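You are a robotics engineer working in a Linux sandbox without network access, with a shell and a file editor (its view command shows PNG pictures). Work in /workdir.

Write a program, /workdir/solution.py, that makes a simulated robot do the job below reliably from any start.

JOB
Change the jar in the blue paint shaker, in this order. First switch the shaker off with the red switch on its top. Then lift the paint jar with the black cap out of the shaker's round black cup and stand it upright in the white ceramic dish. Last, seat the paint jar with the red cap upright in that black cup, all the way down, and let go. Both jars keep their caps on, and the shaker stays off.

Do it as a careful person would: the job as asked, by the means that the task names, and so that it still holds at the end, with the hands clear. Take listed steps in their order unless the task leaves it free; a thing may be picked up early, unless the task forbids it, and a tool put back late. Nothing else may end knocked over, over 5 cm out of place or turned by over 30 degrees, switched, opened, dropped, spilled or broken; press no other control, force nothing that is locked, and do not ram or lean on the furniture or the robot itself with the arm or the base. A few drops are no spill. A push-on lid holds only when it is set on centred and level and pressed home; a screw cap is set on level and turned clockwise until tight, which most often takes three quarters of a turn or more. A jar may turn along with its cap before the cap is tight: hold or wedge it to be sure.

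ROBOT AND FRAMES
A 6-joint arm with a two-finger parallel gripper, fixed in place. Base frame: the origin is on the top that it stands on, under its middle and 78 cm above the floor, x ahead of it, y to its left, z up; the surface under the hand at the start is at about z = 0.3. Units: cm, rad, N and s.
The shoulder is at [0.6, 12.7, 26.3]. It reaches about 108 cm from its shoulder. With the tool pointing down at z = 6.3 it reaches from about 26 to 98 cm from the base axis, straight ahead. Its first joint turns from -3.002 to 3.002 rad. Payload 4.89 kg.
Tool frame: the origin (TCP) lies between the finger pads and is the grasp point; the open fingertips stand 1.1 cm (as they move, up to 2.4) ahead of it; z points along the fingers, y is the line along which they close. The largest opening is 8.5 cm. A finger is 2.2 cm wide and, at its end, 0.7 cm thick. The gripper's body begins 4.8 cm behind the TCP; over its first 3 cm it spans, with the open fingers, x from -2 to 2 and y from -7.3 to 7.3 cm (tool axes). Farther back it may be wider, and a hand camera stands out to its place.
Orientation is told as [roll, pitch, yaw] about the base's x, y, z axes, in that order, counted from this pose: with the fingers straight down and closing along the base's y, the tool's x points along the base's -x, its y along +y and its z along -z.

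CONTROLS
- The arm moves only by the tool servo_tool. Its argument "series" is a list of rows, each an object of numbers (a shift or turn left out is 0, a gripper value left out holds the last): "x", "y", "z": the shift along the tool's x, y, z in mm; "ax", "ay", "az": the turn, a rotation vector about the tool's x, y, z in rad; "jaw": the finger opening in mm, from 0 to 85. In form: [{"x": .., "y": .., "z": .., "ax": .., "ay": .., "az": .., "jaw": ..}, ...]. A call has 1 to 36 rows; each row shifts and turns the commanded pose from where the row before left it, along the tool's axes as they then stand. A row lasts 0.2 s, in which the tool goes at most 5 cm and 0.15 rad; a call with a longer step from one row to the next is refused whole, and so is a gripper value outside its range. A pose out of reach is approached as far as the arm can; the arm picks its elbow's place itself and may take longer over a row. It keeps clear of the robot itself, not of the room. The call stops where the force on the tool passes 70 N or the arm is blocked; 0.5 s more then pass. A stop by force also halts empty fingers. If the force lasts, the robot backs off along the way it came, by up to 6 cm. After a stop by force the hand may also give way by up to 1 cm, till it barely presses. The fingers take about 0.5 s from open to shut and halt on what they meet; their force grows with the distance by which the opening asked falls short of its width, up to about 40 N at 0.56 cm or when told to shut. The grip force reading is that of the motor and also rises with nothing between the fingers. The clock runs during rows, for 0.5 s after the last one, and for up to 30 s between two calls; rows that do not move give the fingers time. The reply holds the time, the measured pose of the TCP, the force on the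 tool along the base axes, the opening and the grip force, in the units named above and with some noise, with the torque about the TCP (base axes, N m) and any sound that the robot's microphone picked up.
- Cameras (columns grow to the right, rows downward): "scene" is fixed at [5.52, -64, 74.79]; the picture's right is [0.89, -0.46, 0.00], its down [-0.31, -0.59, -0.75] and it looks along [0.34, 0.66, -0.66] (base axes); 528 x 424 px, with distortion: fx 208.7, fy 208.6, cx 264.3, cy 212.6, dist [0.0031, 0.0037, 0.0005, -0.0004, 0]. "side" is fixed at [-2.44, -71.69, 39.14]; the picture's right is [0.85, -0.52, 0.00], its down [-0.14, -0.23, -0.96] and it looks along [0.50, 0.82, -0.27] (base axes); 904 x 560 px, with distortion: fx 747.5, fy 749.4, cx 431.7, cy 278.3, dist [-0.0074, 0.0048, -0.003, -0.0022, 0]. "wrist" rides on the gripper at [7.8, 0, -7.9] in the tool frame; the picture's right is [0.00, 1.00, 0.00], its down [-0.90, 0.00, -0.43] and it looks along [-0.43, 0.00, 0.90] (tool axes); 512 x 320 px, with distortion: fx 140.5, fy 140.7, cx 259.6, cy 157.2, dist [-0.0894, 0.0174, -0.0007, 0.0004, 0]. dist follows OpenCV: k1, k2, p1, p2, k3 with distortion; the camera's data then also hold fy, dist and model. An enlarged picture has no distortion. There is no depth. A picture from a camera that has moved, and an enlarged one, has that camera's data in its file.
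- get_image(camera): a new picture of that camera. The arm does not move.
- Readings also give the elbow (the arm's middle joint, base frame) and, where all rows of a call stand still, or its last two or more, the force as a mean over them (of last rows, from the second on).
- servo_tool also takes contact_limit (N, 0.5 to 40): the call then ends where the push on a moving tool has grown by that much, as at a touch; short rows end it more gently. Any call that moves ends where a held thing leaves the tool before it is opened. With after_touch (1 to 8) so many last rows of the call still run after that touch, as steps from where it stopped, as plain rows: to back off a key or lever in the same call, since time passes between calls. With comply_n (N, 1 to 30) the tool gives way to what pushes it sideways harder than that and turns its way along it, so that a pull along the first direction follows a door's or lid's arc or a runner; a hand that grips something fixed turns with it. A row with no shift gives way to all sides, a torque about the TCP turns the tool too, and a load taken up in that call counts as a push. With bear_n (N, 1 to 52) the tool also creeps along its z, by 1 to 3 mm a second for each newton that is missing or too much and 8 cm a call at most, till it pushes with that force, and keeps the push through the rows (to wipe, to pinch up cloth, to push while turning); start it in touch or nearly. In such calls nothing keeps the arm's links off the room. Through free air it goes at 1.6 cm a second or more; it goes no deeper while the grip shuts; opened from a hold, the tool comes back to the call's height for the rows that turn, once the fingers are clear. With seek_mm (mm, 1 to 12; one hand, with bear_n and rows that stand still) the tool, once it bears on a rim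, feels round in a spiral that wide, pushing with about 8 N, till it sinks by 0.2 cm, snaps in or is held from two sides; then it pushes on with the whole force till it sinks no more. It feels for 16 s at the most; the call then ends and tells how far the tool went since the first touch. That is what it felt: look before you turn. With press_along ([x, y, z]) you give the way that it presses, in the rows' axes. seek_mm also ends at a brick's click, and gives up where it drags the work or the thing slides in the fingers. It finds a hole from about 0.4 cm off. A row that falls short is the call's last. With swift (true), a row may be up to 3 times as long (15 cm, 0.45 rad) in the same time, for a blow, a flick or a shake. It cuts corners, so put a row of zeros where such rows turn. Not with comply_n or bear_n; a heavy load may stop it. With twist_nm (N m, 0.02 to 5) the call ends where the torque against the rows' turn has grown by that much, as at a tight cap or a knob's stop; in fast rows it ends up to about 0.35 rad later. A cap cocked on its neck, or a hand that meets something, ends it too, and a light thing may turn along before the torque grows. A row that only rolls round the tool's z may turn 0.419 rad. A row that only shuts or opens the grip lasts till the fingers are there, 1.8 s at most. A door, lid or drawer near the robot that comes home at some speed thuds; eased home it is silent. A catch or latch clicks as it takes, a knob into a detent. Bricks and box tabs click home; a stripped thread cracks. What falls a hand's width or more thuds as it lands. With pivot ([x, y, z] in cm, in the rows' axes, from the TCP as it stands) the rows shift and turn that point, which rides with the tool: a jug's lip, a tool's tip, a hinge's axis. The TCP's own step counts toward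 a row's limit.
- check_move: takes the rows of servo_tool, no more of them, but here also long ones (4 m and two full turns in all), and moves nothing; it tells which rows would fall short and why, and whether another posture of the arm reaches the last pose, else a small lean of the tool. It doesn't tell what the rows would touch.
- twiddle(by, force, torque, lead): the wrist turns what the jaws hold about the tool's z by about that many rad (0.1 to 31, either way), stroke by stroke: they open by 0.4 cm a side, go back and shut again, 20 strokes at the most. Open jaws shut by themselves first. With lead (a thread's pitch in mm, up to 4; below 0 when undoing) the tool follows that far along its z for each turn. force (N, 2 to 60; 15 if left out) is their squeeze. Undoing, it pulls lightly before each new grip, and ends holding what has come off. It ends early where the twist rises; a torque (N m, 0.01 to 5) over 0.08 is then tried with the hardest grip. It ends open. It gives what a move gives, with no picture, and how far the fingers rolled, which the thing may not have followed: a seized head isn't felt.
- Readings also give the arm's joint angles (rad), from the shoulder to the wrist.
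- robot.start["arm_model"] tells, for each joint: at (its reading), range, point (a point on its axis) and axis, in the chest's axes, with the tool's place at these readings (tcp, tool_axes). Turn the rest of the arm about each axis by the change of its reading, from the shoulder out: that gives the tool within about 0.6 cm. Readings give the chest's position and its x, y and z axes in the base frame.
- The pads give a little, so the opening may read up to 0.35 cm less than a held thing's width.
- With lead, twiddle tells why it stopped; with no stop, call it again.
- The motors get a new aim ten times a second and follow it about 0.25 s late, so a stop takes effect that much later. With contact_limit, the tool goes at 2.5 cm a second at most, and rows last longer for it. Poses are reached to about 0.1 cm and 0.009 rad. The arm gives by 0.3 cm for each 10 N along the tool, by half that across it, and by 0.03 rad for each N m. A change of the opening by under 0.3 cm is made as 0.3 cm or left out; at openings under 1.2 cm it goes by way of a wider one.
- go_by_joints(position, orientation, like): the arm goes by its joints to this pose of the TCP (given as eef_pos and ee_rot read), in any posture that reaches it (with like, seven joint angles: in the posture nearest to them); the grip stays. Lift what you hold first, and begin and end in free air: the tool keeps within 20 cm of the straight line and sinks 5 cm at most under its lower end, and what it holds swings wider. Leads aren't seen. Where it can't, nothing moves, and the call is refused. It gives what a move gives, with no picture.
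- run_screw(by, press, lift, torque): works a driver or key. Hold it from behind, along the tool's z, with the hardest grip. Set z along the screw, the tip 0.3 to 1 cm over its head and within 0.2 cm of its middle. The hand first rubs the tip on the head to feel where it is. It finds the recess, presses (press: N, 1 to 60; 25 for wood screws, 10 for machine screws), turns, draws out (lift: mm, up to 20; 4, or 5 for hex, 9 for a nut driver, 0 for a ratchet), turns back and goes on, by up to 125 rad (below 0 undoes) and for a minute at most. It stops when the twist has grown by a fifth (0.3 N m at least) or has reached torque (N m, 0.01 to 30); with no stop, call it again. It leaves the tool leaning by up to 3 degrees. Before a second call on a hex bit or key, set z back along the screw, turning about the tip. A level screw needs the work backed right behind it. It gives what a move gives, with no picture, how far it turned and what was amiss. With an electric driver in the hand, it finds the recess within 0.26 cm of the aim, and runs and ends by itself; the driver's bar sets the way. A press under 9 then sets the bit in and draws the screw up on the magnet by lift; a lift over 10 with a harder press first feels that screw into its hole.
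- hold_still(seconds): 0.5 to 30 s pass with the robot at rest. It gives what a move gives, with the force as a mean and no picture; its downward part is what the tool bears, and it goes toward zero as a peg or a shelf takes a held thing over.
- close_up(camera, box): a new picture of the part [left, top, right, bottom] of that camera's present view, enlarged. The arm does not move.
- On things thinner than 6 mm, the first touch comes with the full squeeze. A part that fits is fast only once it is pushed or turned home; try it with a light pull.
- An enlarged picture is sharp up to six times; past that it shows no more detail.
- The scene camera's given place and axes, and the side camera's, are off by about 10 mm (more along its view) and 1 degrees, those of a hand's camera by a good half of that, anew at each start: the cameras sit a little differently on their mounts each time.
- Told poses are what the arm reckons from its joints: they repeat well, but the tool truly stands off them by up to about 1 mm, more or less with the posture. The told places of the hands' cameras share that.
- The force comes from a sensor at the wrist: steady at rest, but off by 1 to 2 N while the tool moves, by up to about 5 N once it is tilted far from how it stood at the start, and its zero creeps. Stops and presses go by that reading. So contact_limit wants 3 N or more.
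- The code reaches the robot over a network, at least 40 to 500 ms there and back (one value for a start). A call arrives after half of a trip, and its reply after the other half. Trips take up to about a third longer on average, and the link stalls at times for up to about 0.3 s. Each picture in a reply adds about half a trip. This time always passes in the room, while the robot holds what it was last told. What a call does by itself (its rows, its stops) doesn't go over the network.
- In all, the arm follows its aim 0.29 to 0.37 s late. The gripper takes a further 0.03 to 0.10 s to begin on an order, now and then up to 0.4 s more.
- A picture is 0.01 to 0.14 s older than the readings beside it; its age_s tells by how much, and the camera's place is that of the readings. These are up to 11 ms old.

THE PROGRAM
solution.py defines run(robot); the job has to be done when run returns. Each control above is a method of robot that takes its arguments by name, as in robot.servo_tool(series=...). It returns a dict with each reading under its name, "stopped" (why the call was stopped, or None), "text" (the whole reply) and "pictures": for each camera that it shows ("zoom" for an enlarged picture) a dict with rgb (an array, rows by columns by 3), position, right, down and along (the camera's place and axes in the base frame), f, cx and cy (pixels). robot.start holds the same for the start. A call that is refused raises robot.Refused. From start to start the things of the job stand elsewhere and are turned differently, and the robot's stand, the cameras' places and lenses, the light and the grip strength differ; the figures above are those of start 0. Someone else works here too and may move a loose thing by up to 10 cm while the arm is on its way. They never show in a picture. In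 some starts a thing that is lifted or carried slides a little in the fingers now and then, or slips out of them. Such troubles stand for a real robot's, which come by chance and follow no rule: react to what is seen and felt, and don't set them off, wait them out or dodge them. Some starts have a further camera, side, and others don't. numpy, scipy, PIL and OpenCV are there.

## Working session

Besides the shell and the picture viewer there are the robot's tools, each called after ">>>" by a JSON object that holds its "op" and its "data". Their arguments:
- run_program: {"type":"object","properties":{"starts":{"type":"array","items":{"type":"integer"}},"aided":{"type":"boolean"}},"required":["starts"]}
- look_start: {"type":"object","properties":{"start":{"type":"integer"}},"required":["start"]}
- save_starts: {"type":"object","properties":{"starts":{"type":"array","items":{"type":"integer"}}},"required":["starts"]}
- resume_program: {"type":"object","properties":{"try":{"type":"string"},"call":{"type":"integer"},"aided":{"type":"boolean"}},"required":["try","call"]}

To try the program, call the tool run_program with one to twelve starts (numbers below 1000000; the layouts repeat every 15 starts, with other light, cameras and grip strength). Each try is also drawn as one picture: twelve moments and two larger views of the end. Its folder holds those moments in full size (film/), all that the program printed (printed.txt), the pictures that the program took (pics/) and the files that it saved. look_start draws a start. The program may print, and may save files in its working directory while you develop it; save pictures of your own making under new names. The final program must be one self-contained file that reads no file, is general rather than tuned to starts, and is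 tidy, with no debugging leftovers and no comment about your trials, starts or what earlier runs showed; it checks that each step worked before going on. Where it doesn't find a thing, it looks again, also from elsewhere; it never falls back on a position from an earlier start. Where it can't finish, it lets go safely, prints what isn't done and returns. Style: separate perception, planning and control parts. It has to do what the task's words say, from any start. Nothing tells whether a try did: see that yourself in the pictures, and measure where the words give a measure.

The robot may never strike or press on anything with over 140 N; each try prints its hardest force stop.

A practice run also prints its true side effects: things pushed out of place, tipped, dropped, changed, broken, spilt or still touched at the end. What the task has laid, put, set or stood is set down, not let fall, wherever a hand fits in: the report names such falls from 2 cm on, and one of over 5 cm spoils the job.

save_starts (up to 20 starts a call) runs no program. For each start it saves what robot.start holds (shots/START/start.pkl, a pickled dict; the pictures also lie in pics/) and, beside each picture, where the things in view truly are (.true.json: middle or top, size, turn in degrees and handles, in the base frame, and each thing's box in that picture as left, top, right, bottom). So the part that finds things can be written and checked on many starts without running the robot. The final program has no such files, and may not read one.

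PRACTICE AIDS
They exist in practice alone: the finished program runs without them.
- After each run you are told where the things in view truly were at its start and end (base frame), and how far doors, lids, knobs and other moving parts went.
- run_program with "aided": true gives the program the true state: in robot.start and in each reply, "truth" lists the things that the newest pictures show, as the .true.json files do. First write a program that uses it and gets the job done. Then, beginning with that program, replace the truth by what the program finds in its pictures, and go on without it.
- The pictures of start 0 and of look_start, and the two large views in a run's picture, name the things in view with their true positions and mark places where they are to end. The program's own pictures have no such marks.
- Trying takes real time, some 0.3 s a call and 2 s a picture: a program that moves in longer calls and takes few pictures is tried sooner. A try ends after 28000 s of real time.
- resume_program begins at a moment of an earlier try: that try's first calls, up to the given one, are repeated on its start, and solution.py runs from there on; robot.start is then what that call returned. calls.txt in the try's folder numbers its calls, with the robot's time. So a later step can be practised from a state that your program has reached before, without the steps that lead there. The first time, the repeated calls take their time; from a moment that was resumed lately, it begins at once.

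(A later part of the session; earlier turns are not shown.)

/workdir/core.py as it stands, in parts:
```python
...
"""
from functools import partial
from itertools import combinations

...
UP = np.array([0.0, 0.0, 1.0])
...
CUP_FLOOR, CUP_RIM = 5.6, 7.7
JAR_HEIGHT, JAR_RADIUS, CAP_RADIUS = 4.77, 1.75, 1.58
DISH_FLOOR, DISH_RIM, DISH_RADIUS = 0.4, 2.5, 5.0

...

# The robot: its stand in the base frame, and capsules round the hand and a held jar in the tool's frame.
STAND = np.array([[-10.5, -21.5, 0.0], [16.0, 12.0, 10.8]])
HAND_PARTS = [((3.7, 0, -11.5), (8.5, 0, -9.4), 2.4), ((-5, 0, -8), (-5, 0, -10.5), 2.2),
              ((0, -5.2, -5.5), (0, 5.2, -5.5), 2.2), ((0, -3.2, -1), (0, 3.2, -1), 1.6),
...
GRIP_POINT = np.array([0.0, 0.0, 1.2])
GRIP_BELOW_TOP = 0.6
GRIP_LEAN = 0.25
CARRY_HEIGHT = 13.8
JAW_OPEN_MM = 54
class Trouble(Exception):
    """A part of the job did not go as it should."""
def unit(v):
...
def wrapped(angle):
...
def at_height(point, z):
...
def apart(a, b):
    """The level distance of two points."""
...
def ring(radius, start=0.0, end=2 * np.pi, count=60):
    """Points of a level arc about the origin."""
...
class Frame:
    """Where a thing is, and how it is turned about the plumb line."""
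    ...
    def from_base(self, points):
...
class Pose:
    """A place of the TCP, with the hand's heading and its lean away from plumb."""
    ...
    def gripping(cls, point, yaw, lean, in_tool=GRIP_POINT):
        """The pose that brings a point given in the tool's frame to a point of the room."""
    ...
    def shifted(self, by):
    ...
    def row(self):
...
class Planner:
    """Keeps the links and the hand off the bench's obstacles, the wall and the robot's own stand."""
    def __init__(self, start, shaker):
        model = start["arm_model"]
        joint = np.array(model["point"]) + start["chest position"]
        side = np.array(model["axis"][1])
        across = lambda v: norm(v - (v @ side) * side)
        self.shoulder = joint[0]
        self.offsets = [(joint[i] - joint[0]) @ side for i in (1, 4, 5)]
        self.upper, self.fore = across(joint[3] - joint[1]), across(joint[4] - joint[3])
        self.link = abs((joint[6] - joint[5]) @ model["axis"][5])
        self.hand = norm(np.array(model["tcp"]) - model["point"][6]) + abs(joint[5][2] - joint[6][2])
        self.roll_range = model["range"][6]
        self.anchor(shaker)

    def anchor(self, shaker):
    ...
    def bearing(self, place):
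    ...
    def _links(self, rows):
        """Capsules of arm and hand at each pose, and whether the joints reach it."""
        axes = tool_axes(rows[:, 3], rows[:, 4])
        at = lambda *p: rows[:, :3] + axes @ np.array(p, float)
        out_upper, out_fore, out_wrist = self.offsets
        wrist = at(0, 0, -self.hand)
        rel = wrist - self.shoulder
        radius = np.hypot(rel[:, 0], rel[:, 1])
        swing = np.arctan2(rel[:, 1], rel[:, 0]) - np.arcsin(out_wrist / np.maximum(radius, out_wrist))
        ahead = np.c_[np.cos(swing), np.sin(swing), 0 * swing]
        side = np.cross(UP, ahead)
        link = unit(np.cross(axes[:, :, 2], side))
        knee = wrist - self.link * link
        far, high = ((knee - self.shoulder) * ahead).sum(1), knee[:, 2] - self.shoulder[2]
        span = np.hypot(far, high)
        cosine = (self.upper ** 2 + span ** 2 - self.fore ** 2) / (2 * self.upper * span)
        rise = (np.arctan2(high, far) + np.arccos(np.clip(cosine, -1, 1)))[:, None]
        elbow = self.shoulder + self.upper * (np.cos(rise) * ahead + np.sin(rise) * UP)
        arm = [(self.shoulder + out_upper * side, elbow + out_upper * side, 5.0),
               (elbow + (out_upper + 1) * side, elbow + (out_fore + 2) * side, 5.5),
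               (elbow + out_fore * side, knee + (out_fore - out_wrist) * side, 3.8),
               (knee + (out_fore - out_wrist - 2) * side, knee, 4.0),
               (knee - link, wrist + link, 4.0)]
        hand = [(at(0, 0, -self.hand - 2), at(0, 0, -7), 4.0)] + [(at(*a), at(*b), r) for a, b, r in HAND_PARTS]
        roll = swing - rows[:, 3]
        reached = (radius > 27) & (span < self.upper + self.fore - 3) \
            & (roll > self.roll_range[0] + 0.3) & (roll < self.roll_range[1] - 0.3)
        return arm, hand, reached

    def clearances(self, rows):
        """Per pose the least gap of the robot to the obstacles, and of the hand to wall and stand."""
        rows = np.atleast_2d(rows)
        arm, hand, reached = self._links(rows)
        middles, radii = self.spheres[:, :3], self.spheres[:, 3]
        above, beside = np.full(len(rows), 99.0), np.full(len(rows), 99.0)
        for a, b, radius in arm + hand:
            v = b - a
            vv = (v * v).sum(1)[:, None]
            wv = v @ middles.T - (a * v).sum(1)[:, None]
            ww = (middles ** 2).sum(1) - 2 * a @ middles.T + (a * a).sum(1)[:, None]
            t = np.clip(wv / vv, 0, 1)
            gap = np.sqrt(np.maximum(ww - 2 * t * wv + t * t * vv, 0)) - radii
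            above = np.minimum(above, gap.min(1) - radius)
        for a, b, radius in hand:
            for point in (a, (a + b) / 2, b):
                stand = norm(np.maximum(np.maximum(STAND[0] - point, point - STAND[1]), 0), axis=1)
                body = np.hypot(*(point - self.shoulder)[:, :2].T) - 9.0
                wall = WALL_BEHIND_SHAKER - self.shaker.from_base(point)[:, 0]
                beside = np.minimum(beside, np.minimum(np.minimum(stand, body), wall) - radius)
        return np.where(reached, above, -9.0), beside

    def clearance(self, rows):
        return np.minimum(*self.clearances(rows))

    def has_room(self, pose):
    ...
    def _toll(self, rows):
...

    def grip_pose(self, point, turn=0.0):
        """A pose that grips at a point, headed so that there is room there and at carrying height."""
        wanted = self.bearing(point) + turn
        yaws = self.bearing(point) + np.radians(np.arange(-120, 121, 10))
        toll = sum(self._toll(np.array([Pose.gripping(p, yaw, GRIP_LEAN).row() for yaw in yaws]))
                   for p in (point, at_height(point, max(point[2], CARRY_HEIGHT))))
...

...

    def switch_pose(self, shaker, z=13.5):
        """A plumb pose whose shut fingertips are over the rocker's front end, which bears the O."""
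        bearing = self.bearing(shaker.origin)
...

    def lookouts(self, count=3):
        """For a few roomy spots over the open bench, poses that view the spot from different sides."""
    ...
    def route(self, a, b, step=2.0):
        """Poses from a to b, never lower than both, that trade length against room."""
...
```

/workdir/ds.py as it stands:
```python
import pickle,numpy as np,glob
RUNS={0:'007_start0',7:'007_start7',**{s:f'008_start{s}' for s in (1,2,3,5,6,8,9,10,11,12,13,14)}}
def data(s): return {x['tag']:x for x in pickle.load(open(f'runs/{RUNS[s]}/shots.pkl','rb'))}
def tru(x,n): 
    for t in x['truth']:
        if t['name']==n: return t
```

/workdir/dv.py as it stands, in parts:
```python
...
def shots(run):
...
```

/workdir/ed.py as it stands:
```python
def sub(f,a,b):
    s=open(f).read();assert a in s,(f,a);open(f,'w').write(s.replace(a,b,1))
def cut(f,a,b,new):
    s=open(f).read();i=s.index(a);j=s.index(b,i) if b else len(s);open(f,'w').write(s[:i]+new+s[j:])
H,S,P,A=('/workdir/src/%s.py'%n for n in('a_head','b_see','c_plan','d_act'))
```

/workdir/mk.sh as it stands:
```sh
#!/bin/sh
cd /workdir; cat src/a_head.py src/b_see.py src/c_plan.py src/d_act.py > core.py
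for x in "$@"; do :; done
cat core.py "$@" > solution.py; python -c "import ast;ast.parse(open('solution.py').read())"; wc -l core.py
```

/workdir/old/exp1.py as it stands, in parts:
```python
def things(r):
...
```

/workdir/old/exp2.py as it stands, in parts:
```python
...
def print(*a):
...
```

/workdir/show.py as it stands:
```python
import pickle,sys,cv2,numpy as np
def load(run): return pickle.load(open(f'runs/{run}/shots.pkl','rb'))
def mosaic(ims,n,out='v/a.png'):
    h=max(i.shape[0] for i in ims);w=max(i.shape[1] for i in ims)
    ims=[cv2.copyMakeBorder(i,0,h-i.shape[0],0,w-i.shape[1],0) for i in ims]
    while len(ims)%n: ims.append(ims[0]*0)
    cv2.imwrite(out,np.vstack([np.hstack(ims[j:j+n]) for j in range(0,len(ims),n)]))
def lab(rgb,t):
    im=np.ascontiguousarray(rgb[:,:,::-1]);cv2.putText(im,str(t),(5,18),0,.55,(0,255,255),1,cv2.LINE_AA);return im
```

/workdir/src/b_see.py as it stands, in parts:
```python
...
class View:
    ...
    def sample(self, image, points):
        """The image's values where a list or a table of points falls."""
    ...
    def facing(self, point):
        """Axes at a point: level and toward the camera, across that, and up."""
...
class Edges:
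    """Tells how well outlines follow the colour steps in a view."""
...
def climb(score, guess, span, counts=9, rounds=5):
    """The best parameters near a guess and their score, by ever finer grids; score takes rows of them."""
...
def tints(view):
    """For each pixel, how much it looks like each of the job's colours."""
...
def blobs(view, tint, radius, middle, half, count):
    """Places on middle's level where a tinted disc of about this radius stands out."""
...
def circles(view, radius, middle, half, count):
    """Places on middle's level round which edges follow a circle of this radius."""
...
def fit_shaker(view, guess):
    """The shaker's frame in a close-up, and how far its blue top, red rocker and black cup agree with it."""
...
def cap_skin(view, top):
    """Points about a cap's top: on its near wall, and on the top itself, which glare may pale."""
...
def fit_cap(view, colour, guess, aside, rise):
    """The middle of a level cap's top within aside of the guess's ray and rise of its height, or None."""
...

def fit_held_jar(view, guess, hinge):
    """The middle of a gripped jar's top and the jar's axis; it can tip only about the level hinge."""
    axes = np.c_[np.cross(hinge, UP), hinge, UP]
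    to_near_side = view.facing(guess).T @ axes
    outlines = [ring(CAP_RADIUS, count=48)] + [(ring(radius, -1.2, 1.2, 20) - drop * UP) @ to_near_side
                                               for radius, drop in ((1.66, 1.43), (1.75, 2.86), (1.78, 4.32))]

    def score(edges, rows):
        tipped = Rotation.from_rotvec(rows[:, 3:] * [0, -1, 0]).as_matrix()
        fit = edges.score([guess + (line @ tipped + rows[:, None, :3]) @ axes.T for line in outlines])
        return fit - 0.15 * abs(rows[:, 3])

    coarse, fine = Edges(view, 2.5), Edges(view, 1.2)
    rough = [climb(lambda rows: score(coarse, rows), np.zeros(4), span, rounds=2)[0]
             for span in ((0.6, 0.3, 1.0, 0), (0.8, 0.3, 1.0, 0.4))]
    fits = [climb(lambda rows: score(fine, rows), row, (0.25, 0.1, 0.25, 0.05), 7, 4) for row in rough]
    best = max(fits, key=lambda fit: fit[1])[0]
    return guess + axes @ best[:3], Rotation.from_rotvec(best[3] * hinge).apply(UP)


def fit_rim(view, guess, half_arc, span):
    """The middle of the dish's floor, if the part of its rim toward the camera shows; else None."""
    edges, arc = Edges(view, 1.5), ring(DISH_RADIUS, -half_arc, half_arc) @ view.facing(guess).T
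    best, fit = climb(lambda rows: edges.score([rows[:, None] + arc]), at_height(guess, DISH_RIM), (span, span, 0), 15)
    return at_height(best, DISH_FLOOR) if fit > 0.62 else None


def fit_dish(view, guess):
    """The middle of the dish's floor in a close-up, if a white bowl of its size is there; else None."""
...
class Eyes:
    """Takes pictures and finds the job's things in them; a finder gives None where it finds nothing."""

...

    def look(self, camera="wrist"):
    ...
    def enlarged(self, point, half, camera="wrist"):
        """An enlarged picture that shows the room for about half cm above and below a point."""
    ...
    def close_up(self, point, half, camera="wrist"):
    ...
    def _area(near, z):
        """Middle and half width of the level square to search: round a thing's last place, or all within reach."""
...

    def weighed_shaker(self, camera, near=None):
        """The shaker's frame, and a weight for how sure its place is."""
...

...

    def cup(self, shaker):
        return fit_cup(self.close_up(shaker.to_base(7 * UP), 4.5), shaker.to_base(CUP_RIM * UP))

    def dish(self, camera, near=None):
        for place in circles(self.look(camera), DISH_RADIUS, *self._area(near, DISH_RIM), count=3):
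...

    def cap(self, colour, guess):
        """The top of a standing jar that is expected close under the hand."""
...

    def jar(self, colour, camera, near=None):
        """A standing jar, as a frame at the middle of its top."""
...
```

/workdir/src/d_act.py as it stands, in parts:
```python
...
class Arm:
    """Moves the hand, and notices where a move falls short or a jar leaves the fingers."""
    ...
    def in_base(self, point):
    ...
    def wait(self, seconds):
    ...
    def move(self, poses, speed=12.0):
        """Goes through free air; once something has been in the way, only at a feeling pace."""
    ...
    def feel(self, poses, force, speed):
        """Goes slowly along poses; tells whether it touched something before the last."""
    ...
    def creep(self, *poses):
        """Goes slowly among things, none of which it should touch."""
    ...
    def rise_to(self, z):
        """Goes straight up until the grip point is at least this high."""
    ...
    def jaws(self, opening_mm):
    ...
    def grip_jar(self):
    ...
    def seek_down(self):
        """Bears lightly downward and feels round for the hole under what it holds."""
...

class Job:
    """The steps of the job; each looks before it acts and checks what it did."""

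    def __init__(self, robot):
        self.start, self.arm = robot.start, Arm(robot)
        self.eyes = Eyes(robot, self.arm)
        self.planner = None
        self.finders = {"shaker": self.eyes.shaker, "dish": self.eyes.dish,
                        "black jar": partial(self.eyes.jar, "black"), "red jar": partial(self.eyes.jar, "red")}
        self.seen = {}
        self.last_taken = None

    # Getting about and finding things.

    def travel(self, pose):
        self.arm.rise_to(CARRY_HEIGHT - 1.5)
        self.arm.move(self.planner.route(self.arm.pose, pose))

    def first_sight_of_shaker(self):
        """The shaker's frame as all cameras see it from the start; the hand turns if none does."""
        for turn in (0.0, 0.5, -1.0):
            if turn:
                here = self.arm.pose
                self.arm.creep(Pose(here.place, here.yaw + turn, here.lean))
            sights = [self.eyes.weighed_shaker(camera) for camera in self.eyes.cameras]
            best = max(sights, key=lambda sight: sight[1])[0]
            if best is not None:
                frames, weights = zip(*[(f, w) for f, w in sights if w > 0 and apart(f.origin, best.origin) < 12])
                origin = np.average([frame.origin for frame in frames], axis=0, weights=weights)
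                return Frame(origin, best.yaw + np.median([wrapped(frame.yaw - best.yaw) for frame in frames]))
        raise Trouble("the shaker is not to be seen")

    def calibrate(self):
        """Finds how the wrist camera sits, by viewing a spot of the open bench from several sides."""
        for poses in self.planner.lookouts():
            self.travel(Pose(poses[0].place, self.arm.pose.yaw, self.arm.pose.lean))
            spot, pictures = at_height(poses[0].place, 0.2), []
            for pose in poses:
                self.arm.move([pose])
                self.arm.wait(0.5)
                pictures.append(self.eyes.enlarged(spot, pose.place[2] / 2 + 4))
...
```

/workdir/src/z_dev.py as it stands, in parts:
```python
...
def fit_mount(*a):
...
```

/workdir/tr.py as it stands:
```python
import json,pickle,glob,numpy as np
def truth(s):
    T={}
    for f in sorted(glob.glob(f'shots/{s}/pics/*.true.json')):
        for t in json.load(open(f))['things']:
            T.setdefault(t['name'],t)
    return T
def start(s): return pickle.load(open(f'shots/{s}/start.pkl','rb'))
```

```bash
cd /workdir; python - <<'E'
from ed import *
sub(H,"GRIP_BELOW_TOP = 0.6","GRIP_BELOW_TOP = 0.8")
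sub(H,"CARRY_HEIGHT = 13.8","CARRY_HEIGHT = 13.7")
# ---- perception
cut(S,'def fit_held_jar','def fit_rim','''def fit_held_jar(view, guess, hinge):
    """The middle of a gripped jar's top and the jar's axis; it can tip only about the level hinge."""
    axes = np.c_[np.cross(hinge, UP), hinge, UP]
    to_near_side = view.facing(guess).T @ axes
    outlines = [ring(CAP_RADIUS, count=48)] + [(ring(radius, -1.2, 1.2, 20) - drop * UP) @ to_near_side
                                               for radius, drop in JAR_BANDS]

    def score(edges, rows):
        tipped = Rotation.from_rotvec(rows[:, 3:] * [0, -1, 0]).as_matrix()
        fit = edges.score([guess + (line @ tipped + rows[:, None, :3]) @ axes.T for line in outlines])
        return fit - 0.15 * abs(rows[:, 3])

    coarse, fine = Edges(view, 2.5), Edges(view, 1.2)
    rough = [climb(partial(score, coarse), (0, 0, -0.7, 0), span, (9, 5, 15, 9), 2)[0]
             for span in ((0.6, 0.3, 1.4, 0), (0.8, 0.3, 1.4, 0.4))]
    fits = [climb(partial(score, fine), row, (0.25, 0.1, 0.25, 0.05), 7, 4) for row in rough]
    best = max(fits, key=lambda fit: fit[1])[0]
    return guess + axes @ best[:3], Rotation.from_rotvec(best[3] * hinge).apply(UP)


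def fit_slide(view, top):
    """How far a cap whose top was at that place has since slid down in the fingers."""
    edges, rim = Edges(view, 1.5), ring(CAP_RADIUS)
    return top[2] - climb(lambda rows: edges.score([rows[:, None] + rim]), top - 0.8 * UP, (0.1, 0.1, 1.2), (3, 3, 25))[0][2]


''')
sub(H,"DISH_FLOOR, DISH_RIM","JAR_BANDS = ((1.66, 1.43), (1.75, 2.86), (1.78, 4.32))  # radius, and depth under the cap's top\nDISH_FLOOR, DISH_RIM")
cut(S,'    def weighed_shaker','    def cup(self','''    def weighed_shakers(self, camera, near=None):
        """The shaker's frame, with a weight for how sure its place is."""
        view = self.look(camera)
        for place in blobs(view, tints(view)["blue"], 5.5, *self._area(near, 4), count=4):
            frame, fit = fit_shaker(self.close_up(place + UP, 9, camera), place)
            if fit > 0.2:
                sight = view.place - place
                yield frame, (fit * sight[2] / (sight @ sight)) ** 2

    def shakers(self, camera, near=None):
        return (frame for frame, _ in self.weighed_shakers(camera, near))

''')
cut(S,'    def dish(self','    def cap(self','''    def dishes(self, camera, near=None):
        for place in circles(self.look(camera), DISH_RADIUS, *self._area(near, DISH_RIM), count=3):
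            middle = fit_dish(self.close_up(place, 10, camera), place)
            if middle is not None:
                yield Frame(middle)

''')
cut(S,'    def jar(self',None,'''    def jars(self, colour, camera, near=None):
        """Standing jars, each as a frame at the middle of its top."""
        top = None if near is None else self.cap(colour, near.origin)
        if top is not None:
            yield Frame(top)
        view = self.look(camera)
        for z in (JAR_HEIGHT, CUP_FLOOR + JAR_HEIGHT):
            for place in blobs(view, tints(view)[colour], JAR_RADIUS, *self._area(near, z), count=3):
                top = fit_cap(self.close_up(place, 5, camera), colour, place, 2.0, 0 if near is None else 2.8)
                if top is not None:
                    yield Frame(top)

    def held_jar(self, colour):
        """The foot and the axis of the jar in the fingers."""
        guess = self.arm.in_base(GRIP_POINT) + GRIP_BELOW_TOP * UP
        view = self.close_up(guess - 2.5 * UP, 4.5)
        top, axis = fit_held_jar(view, guess, unit(at_height(self.arm.axes[:, 1], 0)))
        if view.sample(tints(view)[colour], top + cap_skin(view, top)).mean() < 0.3:
            return None
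        return top - JAR_HEIGHT * axis, axis

    def slide(self, top):
        return fit_slide(self.close_up(top - UP, 4.5), top)
''')
sub(S,'"""Takes pictures and finds the job\'s things in them; a finder gives None where it finds nothing."""','"""Takes pictures and finds the job\'s things in them; a finder yields what it finds, likeliest first."""')
# ---- planning
sub(P,"        self.anchor(shaker)\n","        self.shunned = []\n        self.anchor(shaker)\n")
sub(P,"reached = (radius > 27) & (span","reached = (radius > 20) & (span")
sub(P,'''        above, beside = np.full(len(rows), 99.0), np.full(len(rows), 99.0)
''','''        above, beside = np.full(len(rows), 99.0), norm(arm[3][0] - self.shoulder, axis=1) - FOLD_LIMIT
''')
sub(P,'"""Per pose the least gap of the robot to the obstacles, and of the hand to wall and stand."""','"""Per pose the least gap of the robot to the obstacles, the wall, its stand and its own shoulder."""')
sub(P,'''        return np.where(reached, above, -9.0), beside

    def clearance(self, rows):
        return np.minimum(*self.clearances(rows))
''','''        return np.where(reached, gaps, -9.0)
''')
sub(P,"def clearances(","def clearance(")
sub(P,"above, beside = np.full(len(rows), 99.0), norm(","gaps = norm(")
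sub(P,"above = np.minimum(above, gap.min(1) - radius)","gaps = np.minimum(gaps, gap.min(1) - radius)")
sub(P,"beside = np.minimum(beside, np.minimum","gaps = np.minimum(gaps, np.minimum")
sub(H,"HAND_PARTS =","FOLD_LIMIT = 15.2\nHAND_PARTS =")
sub(H,"# The robot: its stand in the base frame, and capsules round the hand and a held jar in the tool's frame.","# The robot: its stand in the base frame, how near its wrist may fold to its shoulder, and\n# capsules round the hand and a held jar in the tool's frame.")
cut(P,'    def grip_pose','    def switch_pose','''    def shun(self, pose):
        """Has later poses at this place headed another way, if there is room for that."""
        self.shunned.append(pose)

    def hover_pose(self, top):
        """A pose at carrying height, headed so that there is room all the way down to a cap's top at that place."""
        turns = np.radians(np.arange(-150, 151, 10))
        yaws, over = self.bearing(top) + turns, at_height(top, CARRY_HEIGHT)
        cost = 2 * turns ** 2
        for point in (top - GRIP_BELOW_TOP * UP, over):
            cost += self._toll(np.array([Pose.gripping(point, yaw, GRIP_LEAN).row() for yaw in yaws]))
        for pose in self.shunned:
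            cost += 8 * (apart(pose.place, top) < 5) * np.exp(-((yaws - pose.yaw) / 0.4) ** 2)
        return Pose.gripping(over, yaws[np.argmin(cost)], GRIP_LEAN)

''')
# ---- control
cut(A,'class Job:',None,'''class Job:
    """The steps of the job; each looks before it acts and checks what it did."""

    def __init__(self, robot):
        self.start, self.arm = robot.start, Arm(robot)
        self.eyes = Eyes(robot, self.arm)
        self.planner = None
        self.finders = {"shaker": self.eyes.shakers, "dish": self.eyes.dishes,
                        "black jar": partial(self.eyes.jars, "black"), "red jar": partial(self.eyes.jars, "red")}
        self.seen = {}
        self.carried = self.taken_at = None

    # Getting about and finding things.

    def travel(self, pose):
        self.arm.rise_to(CARRY_HEIGHT - 1.5)
        self.arm.move(self.planner.route(self.arm.pose, pose))

    def first_sight_of_shaker(self):
        """The shaker's frame as all cameras see it from the start; the hand turns if none does."""
        for turn in (0.0, 0.5, -1.0):
            if turn:
                here = self.arm.pose
                self.arm.creep(Pose(here.place, here.yaw + turn, here.lean))
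            sights = [sight for camera in self.eyes.cameras for sight in islice(self.eyes.weighed_shakers(camera), 1)]
            if sights:
                frames, weights = zip(*sights)
                best = frames[np.argmax(weights)]
                offsets = np.array([[*(frame.origin - best.origin), wrapped(frame.yaw - best.yaw)] for frame in frames])
                mean = np.average(offsets, axis=0, weights=weights * (abs(offsets) < [8, 8, 1, 0.2]).all(1))
                return Frame(best.origin + mean[:3], best.yaw + mean[3])
        raise Trouble("the shaker is not to be seen")

    def calibrate(self):
        """Finds how the wrist camera sits, by viewing a spot of the open bench from several sides."""
        for poses in self.planner.lookouts():
            self.travel(Pose(poses[0].place, self.arm.pose.yaw, self.arm.pose.lean))
            spot, pictures = at_height(poses[0].place, 0.2), []
            for pose in poses:
                self.arm.move([pose])
                self.arm.wait(0.5)
                pictures.append(self.eyes.enlarged(spot, pose.place[2] / 2 + 4))
            mount = fit_mount(pictures, spot)
            if mount is not None:
                self.eyes.mounts["wrist"] = mount
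                return
        raise Trouble("the wrist camera could not be calibrated")

    def pose_over(self, name, thing):
        foot = {"shaker": CUP_FLOOR, "dish": 0.0}.get(name, -JAR_HEIGHT)
        return self.planner.hover_pose(thing.origin + (foot + JAR_HEIGHT) * UP)

    def sightings(self, name):
        """Looks for a thing with every camera, first from here and then from the lookouts."""
        for pose in [None] + [pose for poses in self.planner.lookouts() for pose in poses[::2]]:
            if pose is not None:
                self.travel(pose)
            for camera in self.eyes.cameras:
                yield from (thing for thing in self.finders[name](camera)
                            if self.planner.has_room(self.pose_over(name, thing)))
        raise Trouble(f"the {name} is not to be seen")

    def approach(self, name, pose_at=None):
        """Goes over a thing, following it if it has been moved, and gives it as seen from there."""
        pose_at = pose_at or partial(self.pose_over, name)
        sightings, hint, missed = self.sightings(name), self.seen.pop(name, None), []
        for _ in range(12):
            while (hint is None or not self.planner.has_room(pose_at(hint))
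                   or sum(apart(hint.origin, place) < 4 for place in missed) > 1):
                hint = next(sightings)
            self.seen[name] = hint
            self.travel(pose_at(hint))
            thing = next(self.finders[name]("wrist", hint), None)
            if thing is not None and apart(thing.origin, hint.origin) < 2:
                self.seen[name] = thing
                return thing
            if thing is None:
                missed.append(hint.origin)
                self.planner.shun(self.arm.pose)
            hint = thing
        raise Trouble(f"the {name} is not where it was seen")

    def cup(self):
        middle = self.eyes.cup(self.seen["shaker"])
        if middle is None:
            raise Trouble("the cup is not to be seen")
        return middle

    # Handling a jar.

    def pick_up(self, colour):
        """Finds a jar, takes it by its cap and lifts it to carrying height."""
        top = self.approach(f"{colour} jar").origin
        yaw = self.arm.pose.yaw
        self.arm.creep(*[Pose.gripping(at_height(top, z), yaw, GRIP_LEAN) for z in (CARRY_HEIGHT, top[2] + 2.6)])
        top = self.eyes.cap(colour, top)
        if top is None:
            raise Trouble(f"the {colour} cap is not under the hand")
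        self.arm.creep(*[Pose.gripping(top + z * UP, yaw, GRIP_LEAN) for z in (2.0, -GRIP_BELOW_TOP)])
        between = self.eyes.cap(colour, top)
        if between is None or apart(between, top) > 0.7:
            raise Trouble(f"the {colour} cap is not between the fingers")
        self.arm.grip_jar()
        self.carried, self.taken_at = colour, self.arm.pose
        self.arm.creep(self.arm.pose.shifted(2.6 * UP))
        self.arm.rise_to(CARRY_HEIGHT)

    def held_foot(self):
        """Where the held jar's foot is, after leaning the hand to set right a jar that has tipped."""
        for _ in range(3):
            grip, here = self.arm.in_base(GRIP_POINT), self.arm.pose
            held = self.eyes.held_jar(self.carried)
            if held is None:
                raise Trouble(f"the {self.carried} jar is not seen in the fingers")
            foot, axis = held
            tipped = axis @ [np.cos(here.yaw), np.sin(here.yaw), 0]
            if abs(tipped) < 0.12:
                return foot
            self.arm.creep(Pose.gripping(grip, here.yaw, np.clip(here.lean + tipped, -0.4, 0.8)))
        raise Trouble(f"the {self.carried} jar hangs askew in the fingers")

    def bring_foot(self, aim):
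        """Brings the held jar's foot to a point; it rises before it goes sideways, and sinks after."""
        here, shift = self.arm.pose, aim - self.held_foot()
        self.arm.creep(here.shifted(at_height(shift, 0) if shift[2] < 0 else shift[2] * UP), here.shifted(shift))

    def lower_onto(self, floor, foot):
        """Lowers the held jar, whose foot is at that point, until it touches; gives its foot's place then."""
        before = self.arm.pose
        if not self.arm.feel([before.shifted((floor - 0.8 - foot[2]) * UP)], 5, speed=1.2):
            raise Trouble("there is nothing under the jar")
        foot = foot + self.arm.pose.place - before.place
        if foot[2] > floor + 0.6:
            foot = foot - self.eyes.slide(foot + JAR_HEIGHT * UP) * UP
        return foot

    def let_go(self):
        self.seen[f"{self.carried} jar"] = Frame(self.arm.in_base(GRIP_POINT) + GRIP_BELOW_TOP * UP)
        self.carried = None
        self.arm.jaws(JAW_OPEN_MM)
        self.arm.creep(self.arm.pose.shifted(2.6 * UP))

    def set_in_dish(self):
        dish = self.approach("dish").origin
        self.bring_foot(at_height(dish, DISH_RIM + 1.0))
        if fit_rim(self.eyes.close_up(dish, 9), dish, 1.5, 0.6) is None:
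            raise Trouble("the dish is not under the jar")
        if self.lower_onto(DISH_FLOOR, self.held_foot())[2] > DISH_FLOOR + 1.0:
            raise Trouble("the jar did not come to rest on the dish's floor")
        self.let_go()

    def set_in_cup(self):
        self.approach("shaker")
        self.bring_foot(self.cup() + 0.9 * UP)
        for _ in range(3):
            foot = self.held_foot()
            miss = at_height(self.cup() - foot, 0)
            if norm(miss) < 0.08:
                break
            self.arm.creep(self.arm.pose.shifted(miss))
            foot = foot + miss
        foot = self.lower_onto(CUP_FLOOR, foot)
        if foot[2] > CUP_FLOOR + 0.6:
            before = self.arm.pose
            self.arm.seek_down()
            if self.lower_onto(CUP_FLOOR, foot + self.arm.pose.place - before.place)[2] > CUP_FLOOR + 0.6:
                raise Trouble("the jar does not go down into the cup")
        self.let_go()

    def check_stands(self, colour, floor, leeway):
        """Makes sure that a jar stands upright under the hand, with its foot near that point."""
        top = self.eyes.cap(colour, floor + JAR_HEIGHT * UP)
        if top is None or apart(top, floor) > leeway or abs(top[2] - JAR_HEIGHT - floor[2]) > 0.6:
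            raise Trouble(f"the {colour} jar does not stand where it should")

    def check_still(self):
        """Makes sure that the cup keeps its place over uneven spans of time."""
        cups = []
        for seconds in (0.8, 0.54, 0.61):
            self.arm.wait(seconds)
            cups.append(self.cup())
        if max(apart(a, b) for a, b in combinations(cups, 2)) > 0.15:
            raise Trouble("the shaker still runs")

    # The steps.

    def survey(self):
        if self.planner is None:
            self.seen["shaker"] = self.first_sight_of_shaker()
            self.planner = Planner(self.start, self.seen["shaker"])
        self.calibrate()
        for name in ("dish", "red jar"):
            self.seen[name] = next(self.sightings(name))

    def switch_off(self):
        self.arm.jaws(0)
        shaker = self.approach("shaker", self.planner.switch_pose)
        if apart(shaker.origin, self.planner.shaker.origin) < 4.5:
            self.planner.anchor(shaker)
        self.arm.creep(self.planner.switch_pose(shaker, 9.0))
        pressed = self.arm.feel([self.planner.switch_pose(shaker, 7.0)], 8, speed=0.8)
        self.arm.move([self.planner.switch_pose(shaker)], speed=6)
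        self.arm.jaws(JAW_OPEN_MM)
        if not pressed:
            raise Trouble("the fingers did not meet the switch")
        self.check_still()
        self.seen["black jar"] = Frame(at_height(shaker.origin, CUP_FLOOR + JAR_HEIGHT))

    def move_black_jar(self):
        if self.carried is None:
            self.pick_up("black")
        self.set_in_dish()
        self.check_stands("black", self.approach("dish").origin, 1.2)

    def seat_red_jar(self):
        if self.carried is None:
            self.pick_up("red")
        self.set_in_cup()
        self.check_stands("red", at_height(self.cup(), CUP_FLOOR), 0.6)
        self.check_still()
        self.arm.rise_to(CARRY_HEIGHT)

    # After a trouble.

    def back_off(self):
        """Notes where a jar was lost, and draws the hand up out of the way."""
        if self.carried is not None and not self.arm.holding:
            self.seen[f"{self.carried} jar"] = Frame(at_height(self.arm.in_base(GRIP_POINT), JAR_HEIGHT))
            self.carried = None
            self.arm.wait(2.0)
        elif self.planner is not None:
            self.planner.shun(self.arm.pose)
        if not self.arm.holding:
            self.arm.jaws(JAW_OPEN_MM)
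        self.arm.rise_to(CARRY_HEIGHT)

    def put_back(self):
        """Sets a jar that is still held down where it was taken, or else under the hand, and lets go."""
        if not self.arm.holding:
            return
        with suppress(Trouble):
            self.travel(self.taken_at.shifted((CARRY_HEIGHT + 1.2 - self.taken_at.place[2]) * UP))
        with suppress(Trouble):
            here = self.arm.pose
            self.arm.feel([Pose(at_height(here.place, JAR_HEIGHT - 0.5), here.yaw, here.lean)], 5, speed=1.2)
        self.let_go()

    def attempt(self, name, step, times=5):
        """Tries a step until it works; tells whether it did."""
        for _ in range(times):
            try:
                step()
                return True
            except (Trouble, self.arm.robot.Refused) as trouble:
                print(f"Trying to {name}: {trouble}.")
                with suppress(Trouble):
                    self.back_off()
        return False


def run(robot):
    job = Job(robot)
    steps = [("find the way about the bench", job.survey), ("switch the shaker off", job.switch_off),
             ("stand the black jar in the dish", job.move_black_jar), ("seat the red jar in the cup", job.seat_red_jar)]
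    while steps and job.attempt(*steps[0]):
        steps.pop(0)
    if steps:
        job.attempt("let go safely", job.put_back, times=2)
        print("Not done: " + "; ".join(name for name, _ in steps) + ".")
    else:
        print("Done.")
''')
sub(H,"from functools import partial\nfrom itertools import combinations","from contextlib import suppress\nfrom functools import partial\nfrom itertools import combinations, islice")
E
./mk.sh src/z_dev.py
cat > t22.py <<'E'
from dv import *
from tr import *
for s in (15,16,17,18,19,20,21,22,23,24,25,26,2,9,12,13,14):
    T=truth(s)
    try: from bench import frame; f=frame(s)
    except Exception as e: print(e);break
    if not isinstance(f,Frame): f=Frame([f[0][0],f[0][1],0],f[1])
    pl=Planner(start(s),f);out=[]
    for n,z in (('thinner dish',5.17),('red paint jar',5.07),('shaker',10.37)):
        c=f.origin if n=='shaker' else T[n].get('centre') if n in T else None
        if c is None: continue
        p=pl.hover_pose(at_height(c,z));low=Pose.gripping(at_height(c,z-.8),p.yaw,.25)
        out.append('%s y%.2f (b%.2f) %.1f %.1f'%(n[:4],p.yaw,pl.bearing(c),*pl.clearance([p.row(),low.row()])))
    print(s,' | '.join(out))
E
cat bench.py | head -20; python t22.py
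```

```text
1071 core.py
from tr import *
from cam import *
def frame(s):
    T=truth(s%15);sw=T['paint shaker switch'];v=np.array(sw['axis']);v/=np.linalg.norm(v);u=np.cross(v,[0,0,1])
    o=np.array(sw['pivot'])+5.05*u+2.7*v;o[2]=0
    return o,np.array([u,v,[0,0,1]])
def tb(obs,cam='scene'):
    L=[]
    for s,uv in obs.items():
        o,R=frame(s);p=start(s)['pictures'][cam]
        L.append((R@(p['position']-o),R@ray(p,uv)[0]))
    X,r=tri(L);return X.round(1),r
if __name__=='__main__':
    print('shade',tb({0:(285,104),2:(260,70),3:(320,46),4:(167,96),6:(245,65),10:(310,152),12:(158,71),13:(342,86)}))
    print('top',tb({0:(293,74),2:(266,42),4:(100,43),6:(252,28),10:(350,103),12:(157,23),13:(356,52)}))
    print('elbow',tb({0:(362,109),3:(458,71),4:(44,87),10:(427,380),12:(263,76),13:(444,99)}))
    for s in range(15):
        o,R=frame(s);T=truth(s)
        print(s,'base',(R@(np.array([6,0,0])-o)).round(1),'tcp',(R@(start(s)['eef_pos']-o)).round(1),'dish',(R@(T['thinner dish']['centre']-o)).round(1),'red',(R@(T['red paint jar']['centre']-o)).round(1),'well',(R@(T['shaker well']['top']-o)).round(2))
    seen={}Traceback (most recent call last):
  File "/workdir/t22.py", line 7, in <module>
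    if not isinstance(f,Frame): f=Frame([f[0][0],f[0][1],0],f[1])
                                  ~~~~~^^^^^^^^^^^^^^^^^^^^^^^^^^
  File "<string>", line 87, in __init__
  File "scipy/spatial/transform/_rotation.pyx", line 1428, in scipy.spatial.transform._rotation.Rotation.from_euler
  File "scipy/spatial/transform/_rotation.pyx", line 533, in scipy.spatial.transform._rotation._format_angles
ValueError: Expected `angles` parameter to have shape (N, 1), got (3, 3).
```

```bash
cd /workdir; cat >> dv.py <<'E'
def trueframe(s):
    import bench
    o,R=bench.frame(s);return Frame(o,np.arctan2(R[0][1],R[0][0]))
E
cat > t22.py <<'E'
from dv import *
from tr import *
for s in range(15):
    T=truth(s);f=trueframe(s)
    pl=Planner(start(s),f);out=[]
    for n,z in (('thinner dish',5.17),('red paint jar',5.07),('shaker',10.37)):
        c=f.origin if n=='shaker' else T[n].get('centre') if n in T else None
        if c is None: continue
        p=pl.hover_pose(at_height(c,z));low=Pose.gripping(at_height(c,z-.8),p.yaw,.25)
        out.append('%s y%.2f (b%.2f) %.1f %.1f'%(n[:4],p.yaw,pl.bearing(c),*pl.clearance([p.row(),low.row()])))
    print(s,f.from_base(np.array(T['thinner dish']['centre']))[:2].round(0),' | '.join(out))
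E
python t22.py
cat > t23.py <<'E'
from dv import *
# slide measure on pictures after touching down
import glob
for s in (15,16,17,18,19,20,23,24,25,26):
    L=open(f'runs/011_start{s}/log.txt').read();S,V=shots(f'011_start{s}');out=[]
    for m in re.finditer(r'# lower_onto (\w+).*\n# held_foot.*\n +fit_held_jar V(\d+) .*-> \(\[(.*?)\].*\n.*\n# held_foot.*\n +fit_held_jar V(\d+)',L):
        c,a,top,b=m.groups();a,b=int(a),int(b);top=np.array(top.split(),float)+np.array(S[b]['read']['eef_pos'])-S[a]['read']['eef_pos']
        t=[t for t in S[b]['truth'] if t['name']==c+' paint jar cap'][0]['foot_top_z'][1]
        out.append('%s dead %.2f '%(c,top[2]-t)+' '.join('%.2f'%(top[2]+d-fit_slide(V[b],top+d*UP)-t) for d in (0,.8,1.5)))
    print(s,' | '.join(out))
E
python t23.py
```

```text
0 [-59.  -4.] thin y0.26 (b-0.62) 7.3 6.0 | red  y0.03 (b-0.32) 6.2 10.2 | shak y2.42 (b0.32) 2.2 3.0
1 [-68.  -3.] thin y0.38 (b-0.84) 9.4 6.1 | red  y0.03 (b-0.31) 6.2 10.2 | shak y2.42 (b0.32) 2.2 3.0
2 [-74.  11.] thin y0.07 (b0.07) 16.3 14.8 | red  y0.22 (b-0.82) 9.4 6.4 | shak y-0.91 (b-1.08) 6.8 6.8
3 [-62. -22.] thin y-0.72 (b-0.72) 12.4 13.7 | red  y0.03 (b-0.31) 6.2 10.2 | shak y2.42 (b0.32) 2.2 3.0
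4 [-62. -15.] thin y-0.70 (b-0.70) 10.5 13.8 | red  y0.03 (b-0.32) 6.2 10.2 | shak y2.42 (b0.32) 2.2 3.0
5 [-75. -20.] thin y-0.96 (b-0.96) 15.2 15.2 | red  y0.03 (b-0.32) 6.2 10.2 | shak y2.42 (b0.32) 2.2 3.0
6 [-74.   0.] thin y-2.78 (b-1.04) 7.6 4.8 | red  y0.03 (b-0.32) 6.2 10.2 | shak y2.42 (b0.32) 2.2 3.0
7 [-75.  -2.] thin y-3.37 (b-1.10) 5.8 4.8 | red  y-0.26 (b-0.26) 8.4 12.3 | shak y1.43 (b0.39) 4.3 4.9
8 [-72.  -8.] thin y-1.12 (b-0.95) 9.5 7.4 | red  y0.03 (b-0.31) 6.2 10.1 | shak y2.42 (b0.32) 2.2 3.0
9 [-74. -21.] thin y-0.94 (b-0.94) 15.0 15.0 | red  y0.04 (b-0.31) 6.2 10.2 | shak y2.42 (b0.32) 2.2 3.0
10 [-72.   6.] thin y0.04 (b0.04) 11.1 9.2 | red  y0.22 (b-0.82) 9.4 6.4 | shak y-0.91 (b-1.08) 6.8 6.8
11 [-69.   3.] thin y-2.99 (b-0.89) 5.8 5.1 | red  y0.04 (b-0.31) 6.2 10.2 | shak y2.42 (b0.32) 2.2 3.0
12 [-76.   1.] thin y-3.19 (b-1.10) 7.6 5.5 | red  y0.03 (b-0.32) 6.2 10.2 | shak y2.42 (b0.32) 2.2 3.0
13 [-66. -27.] thin y-0.78 (b-0.78) 13.9 13.9 | red  y0.03 (b-0.32) 6.3 10.2 | shak y2.42 (b0.32) 2.2 3.0
14 [-75.  -3.] thin y1.55 (b0.15) 9.2 5.8 | red  y0.22 (b-0.82) 9.4 6.4 | shak y-0.91 (b-1.08) 6.8 6.8
15 black dead -0.22 -0.25 -0.25 -0.25 | red dead -0.27 -0.19 -0.19 -0.19 | red dead 1.38 -0.22 1.59 1.59
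16 black dead -0.23 -0.22 -0.22 -0.22 | red dead -0.06 -0.04 -0.04 -0.04
17 black dead -0.16 -0.17 -0.17 -0.17 | red dead -0.06 -0.15 -0.15 -0.15
18 black dead -0.24 -0.23 -0.23 -0.23 | red dead -0.08 -0.09 -0.09 -0.09
19 black dead -0.27 -0.12 -0.12 -0.12 | red dead -0.09 -0.08 -0.08 -0.08
20 black dead -0.16 -0.11 -0.11 -0.11 | red dead -0.04 0.02 0.02 0.02 | red dead 1.09 -0.22 1.62 1.62
23 black dead -0.20 -0.24 -0.24 -0.24 | red dead -0.20 -0.21 -0.21 -0.21 | red dead -0.21 -0.16 -0.16 -0.16
24 black dead -0.12 -0.22 -0.22 -0.22 | red dead -0.08 -0.03 -0.03 -0.03
25 black dead -0.21 -0.14 -0.14 -0.14 | red dead -0.09 -0.26 -0.26 -0.26
26 black dead -0.18 -0.25 -0.25 -0.25 | red dead -0.06 0.01 0.01 0.01 | red dead -0.13 0.00 0.00 0.00
```

```bash
cd /workdir; cat > t24.py <<'E'
from dv import *
from tr import *
rng=np.random.default_rng(1)
for s in (0,1,2,6,7,8,10,11,12,14):
    T=truth(s);f=trueframe(s)
    pl=Planner(start(s),f);out=[]
    cup=pl.hover_pose(at_height(f.origin,10.37));red=pl.hover_pose(at_height(T['red paint jar']['centre'],5.07))
    for k in range(5):
        d=at_height(T['thinner dish']['centre'],5.17)
        if k: a=rng.uniform(0,7);d=d+rng.uniform(4,10)*np.array([np.cos(a),np.sin(a),0])
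        if norm(np.maximum(np.maximum(STAND[0]-d,d-STAND[1]),0))<5.5: continue
        dish=pl.hover_pose(d);low=pl.clearance(Pose.gripping(d-.8*UP,dish.yaw,.25).row())[0]
        r1=pl.route(cup,dish);r2=pl.route(dish,red)
        out.append('(%.0f,%.0f) y%.1f %.1f [%.1f %.1f]'%(*d[:2],dish.yaw,low,*[pl.clearance([p.row() for p in r]).min() for r in (r1,r2)]))
    print(s,' | '.join(out))
E
python t24.py
```

```text
0 (37,-22) y0.3 6.0 [2.8 6.2] | (28,-26) y0.5 5.6 [2.8 6.2] | (42,-13) y0.7 7.9 [2.8 5.3] | (33,-16) y1.2 5.7 [2.8 5.9] | (42,-25) y-0.6 10.3 [2.8 6.2]
1 (30,-26) y0.4 6.1 [2.8 6.2] | (26,-29) y0.3 5.9 [2.8 6.2] | (33,-33) y-0.9 8.5 [2.8 6.2] | (24,-20) y-3.3 4.2 [2.7 5.1] | (26,-21) y-3.1 5.6 [2.7 5.2]
2 (54,4) y0.1 14.8 [7.9 8.6] | (58,9) y0.2 19.4 [7.6 8.3] | (55,9) y0.2 16.4 [7.9 8.2] | (57,-1) y-0.0 17.7 [7.5 9.3] | (44,1) y-0.7 6.2 [7.9 8.2]
6 (23,-29) y-2.8 4.8 [2.8 6.2] | (31,-25) y0.4 5.9 [2.8 6.2] | (18,-32) y-2.2 4.0 [2.8 6.2] | (27,-20) y1.0 3.4 [2.8 6.2] | (19,-31) y0.7 4.6 [2.8 6.2]
7 (20,-28) y-3.4 4.8 [4.6 6.4] | (17,-36) y-0.4 6.2 [4.6 8.4] | (16,-36) y-0.4 6.4 [4.6 8.4] | (27,-26) y-2.5 6.1 [4.6 8.4] | (16,-28) y-3.9 3.5 [4.6 5.9]
8 (30,-33) y-1.1 7.4 [2.8 6.2] | (28,-42) y-1.1 10.9 [2.8 6.2] | (27,-38) y-1.4 8.9 [2.8 6.2] | (37,-36) y-0.9 12.7 [2.8 6.2] | (22,-37) y-0.6 6.8 [2.8 6.2]
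10 (49,2) y0.0 9.2 [8.4 8.7] | (53,10) y0.2 15.1 [8.0 8.7] | (50,-7) y-0.2 10.4 [8.2 8.5] | (51,10) y0.2 12.6 [8.3 8.6] | (50,6) y0.1 10.8 [8.4 8.8]
11 (24,-23) y-3.0 5.1 [2.7 6.2] | (33,-26) y0.3 7.0 [2.8 6.2] | (31,-24) y0.6 6.7 [2.8 6.2] | (23,-19) y-3.5 3.7 [2.7 5.0] | (23,-31) y-0.0 4.7 [2.8 6.2]
12 (21,-30) y-3.2 5.5 [2.7 6.2] | (26,-32) y-0.1 6.5 [2.8 6.2] | (22,-22) y-3.0 2.6 [2.7 5.4] | (29,-36) y-1.3 8.8 [2.8 6.2] | (25,-24) y-2.8 4.9 [2.7 6.2]
14 (40,5) y1.5 5.8 [8.6 8.5] | (46,5) y-0.2 6.9 [8.1 8.5] | (37,2) y1.8 5.6 [8.5 8.8] | (40,-4) y1.3 5.7 [8.6 8.7] | (48,1) y0.0 7.9 [8.6 9.0]
```

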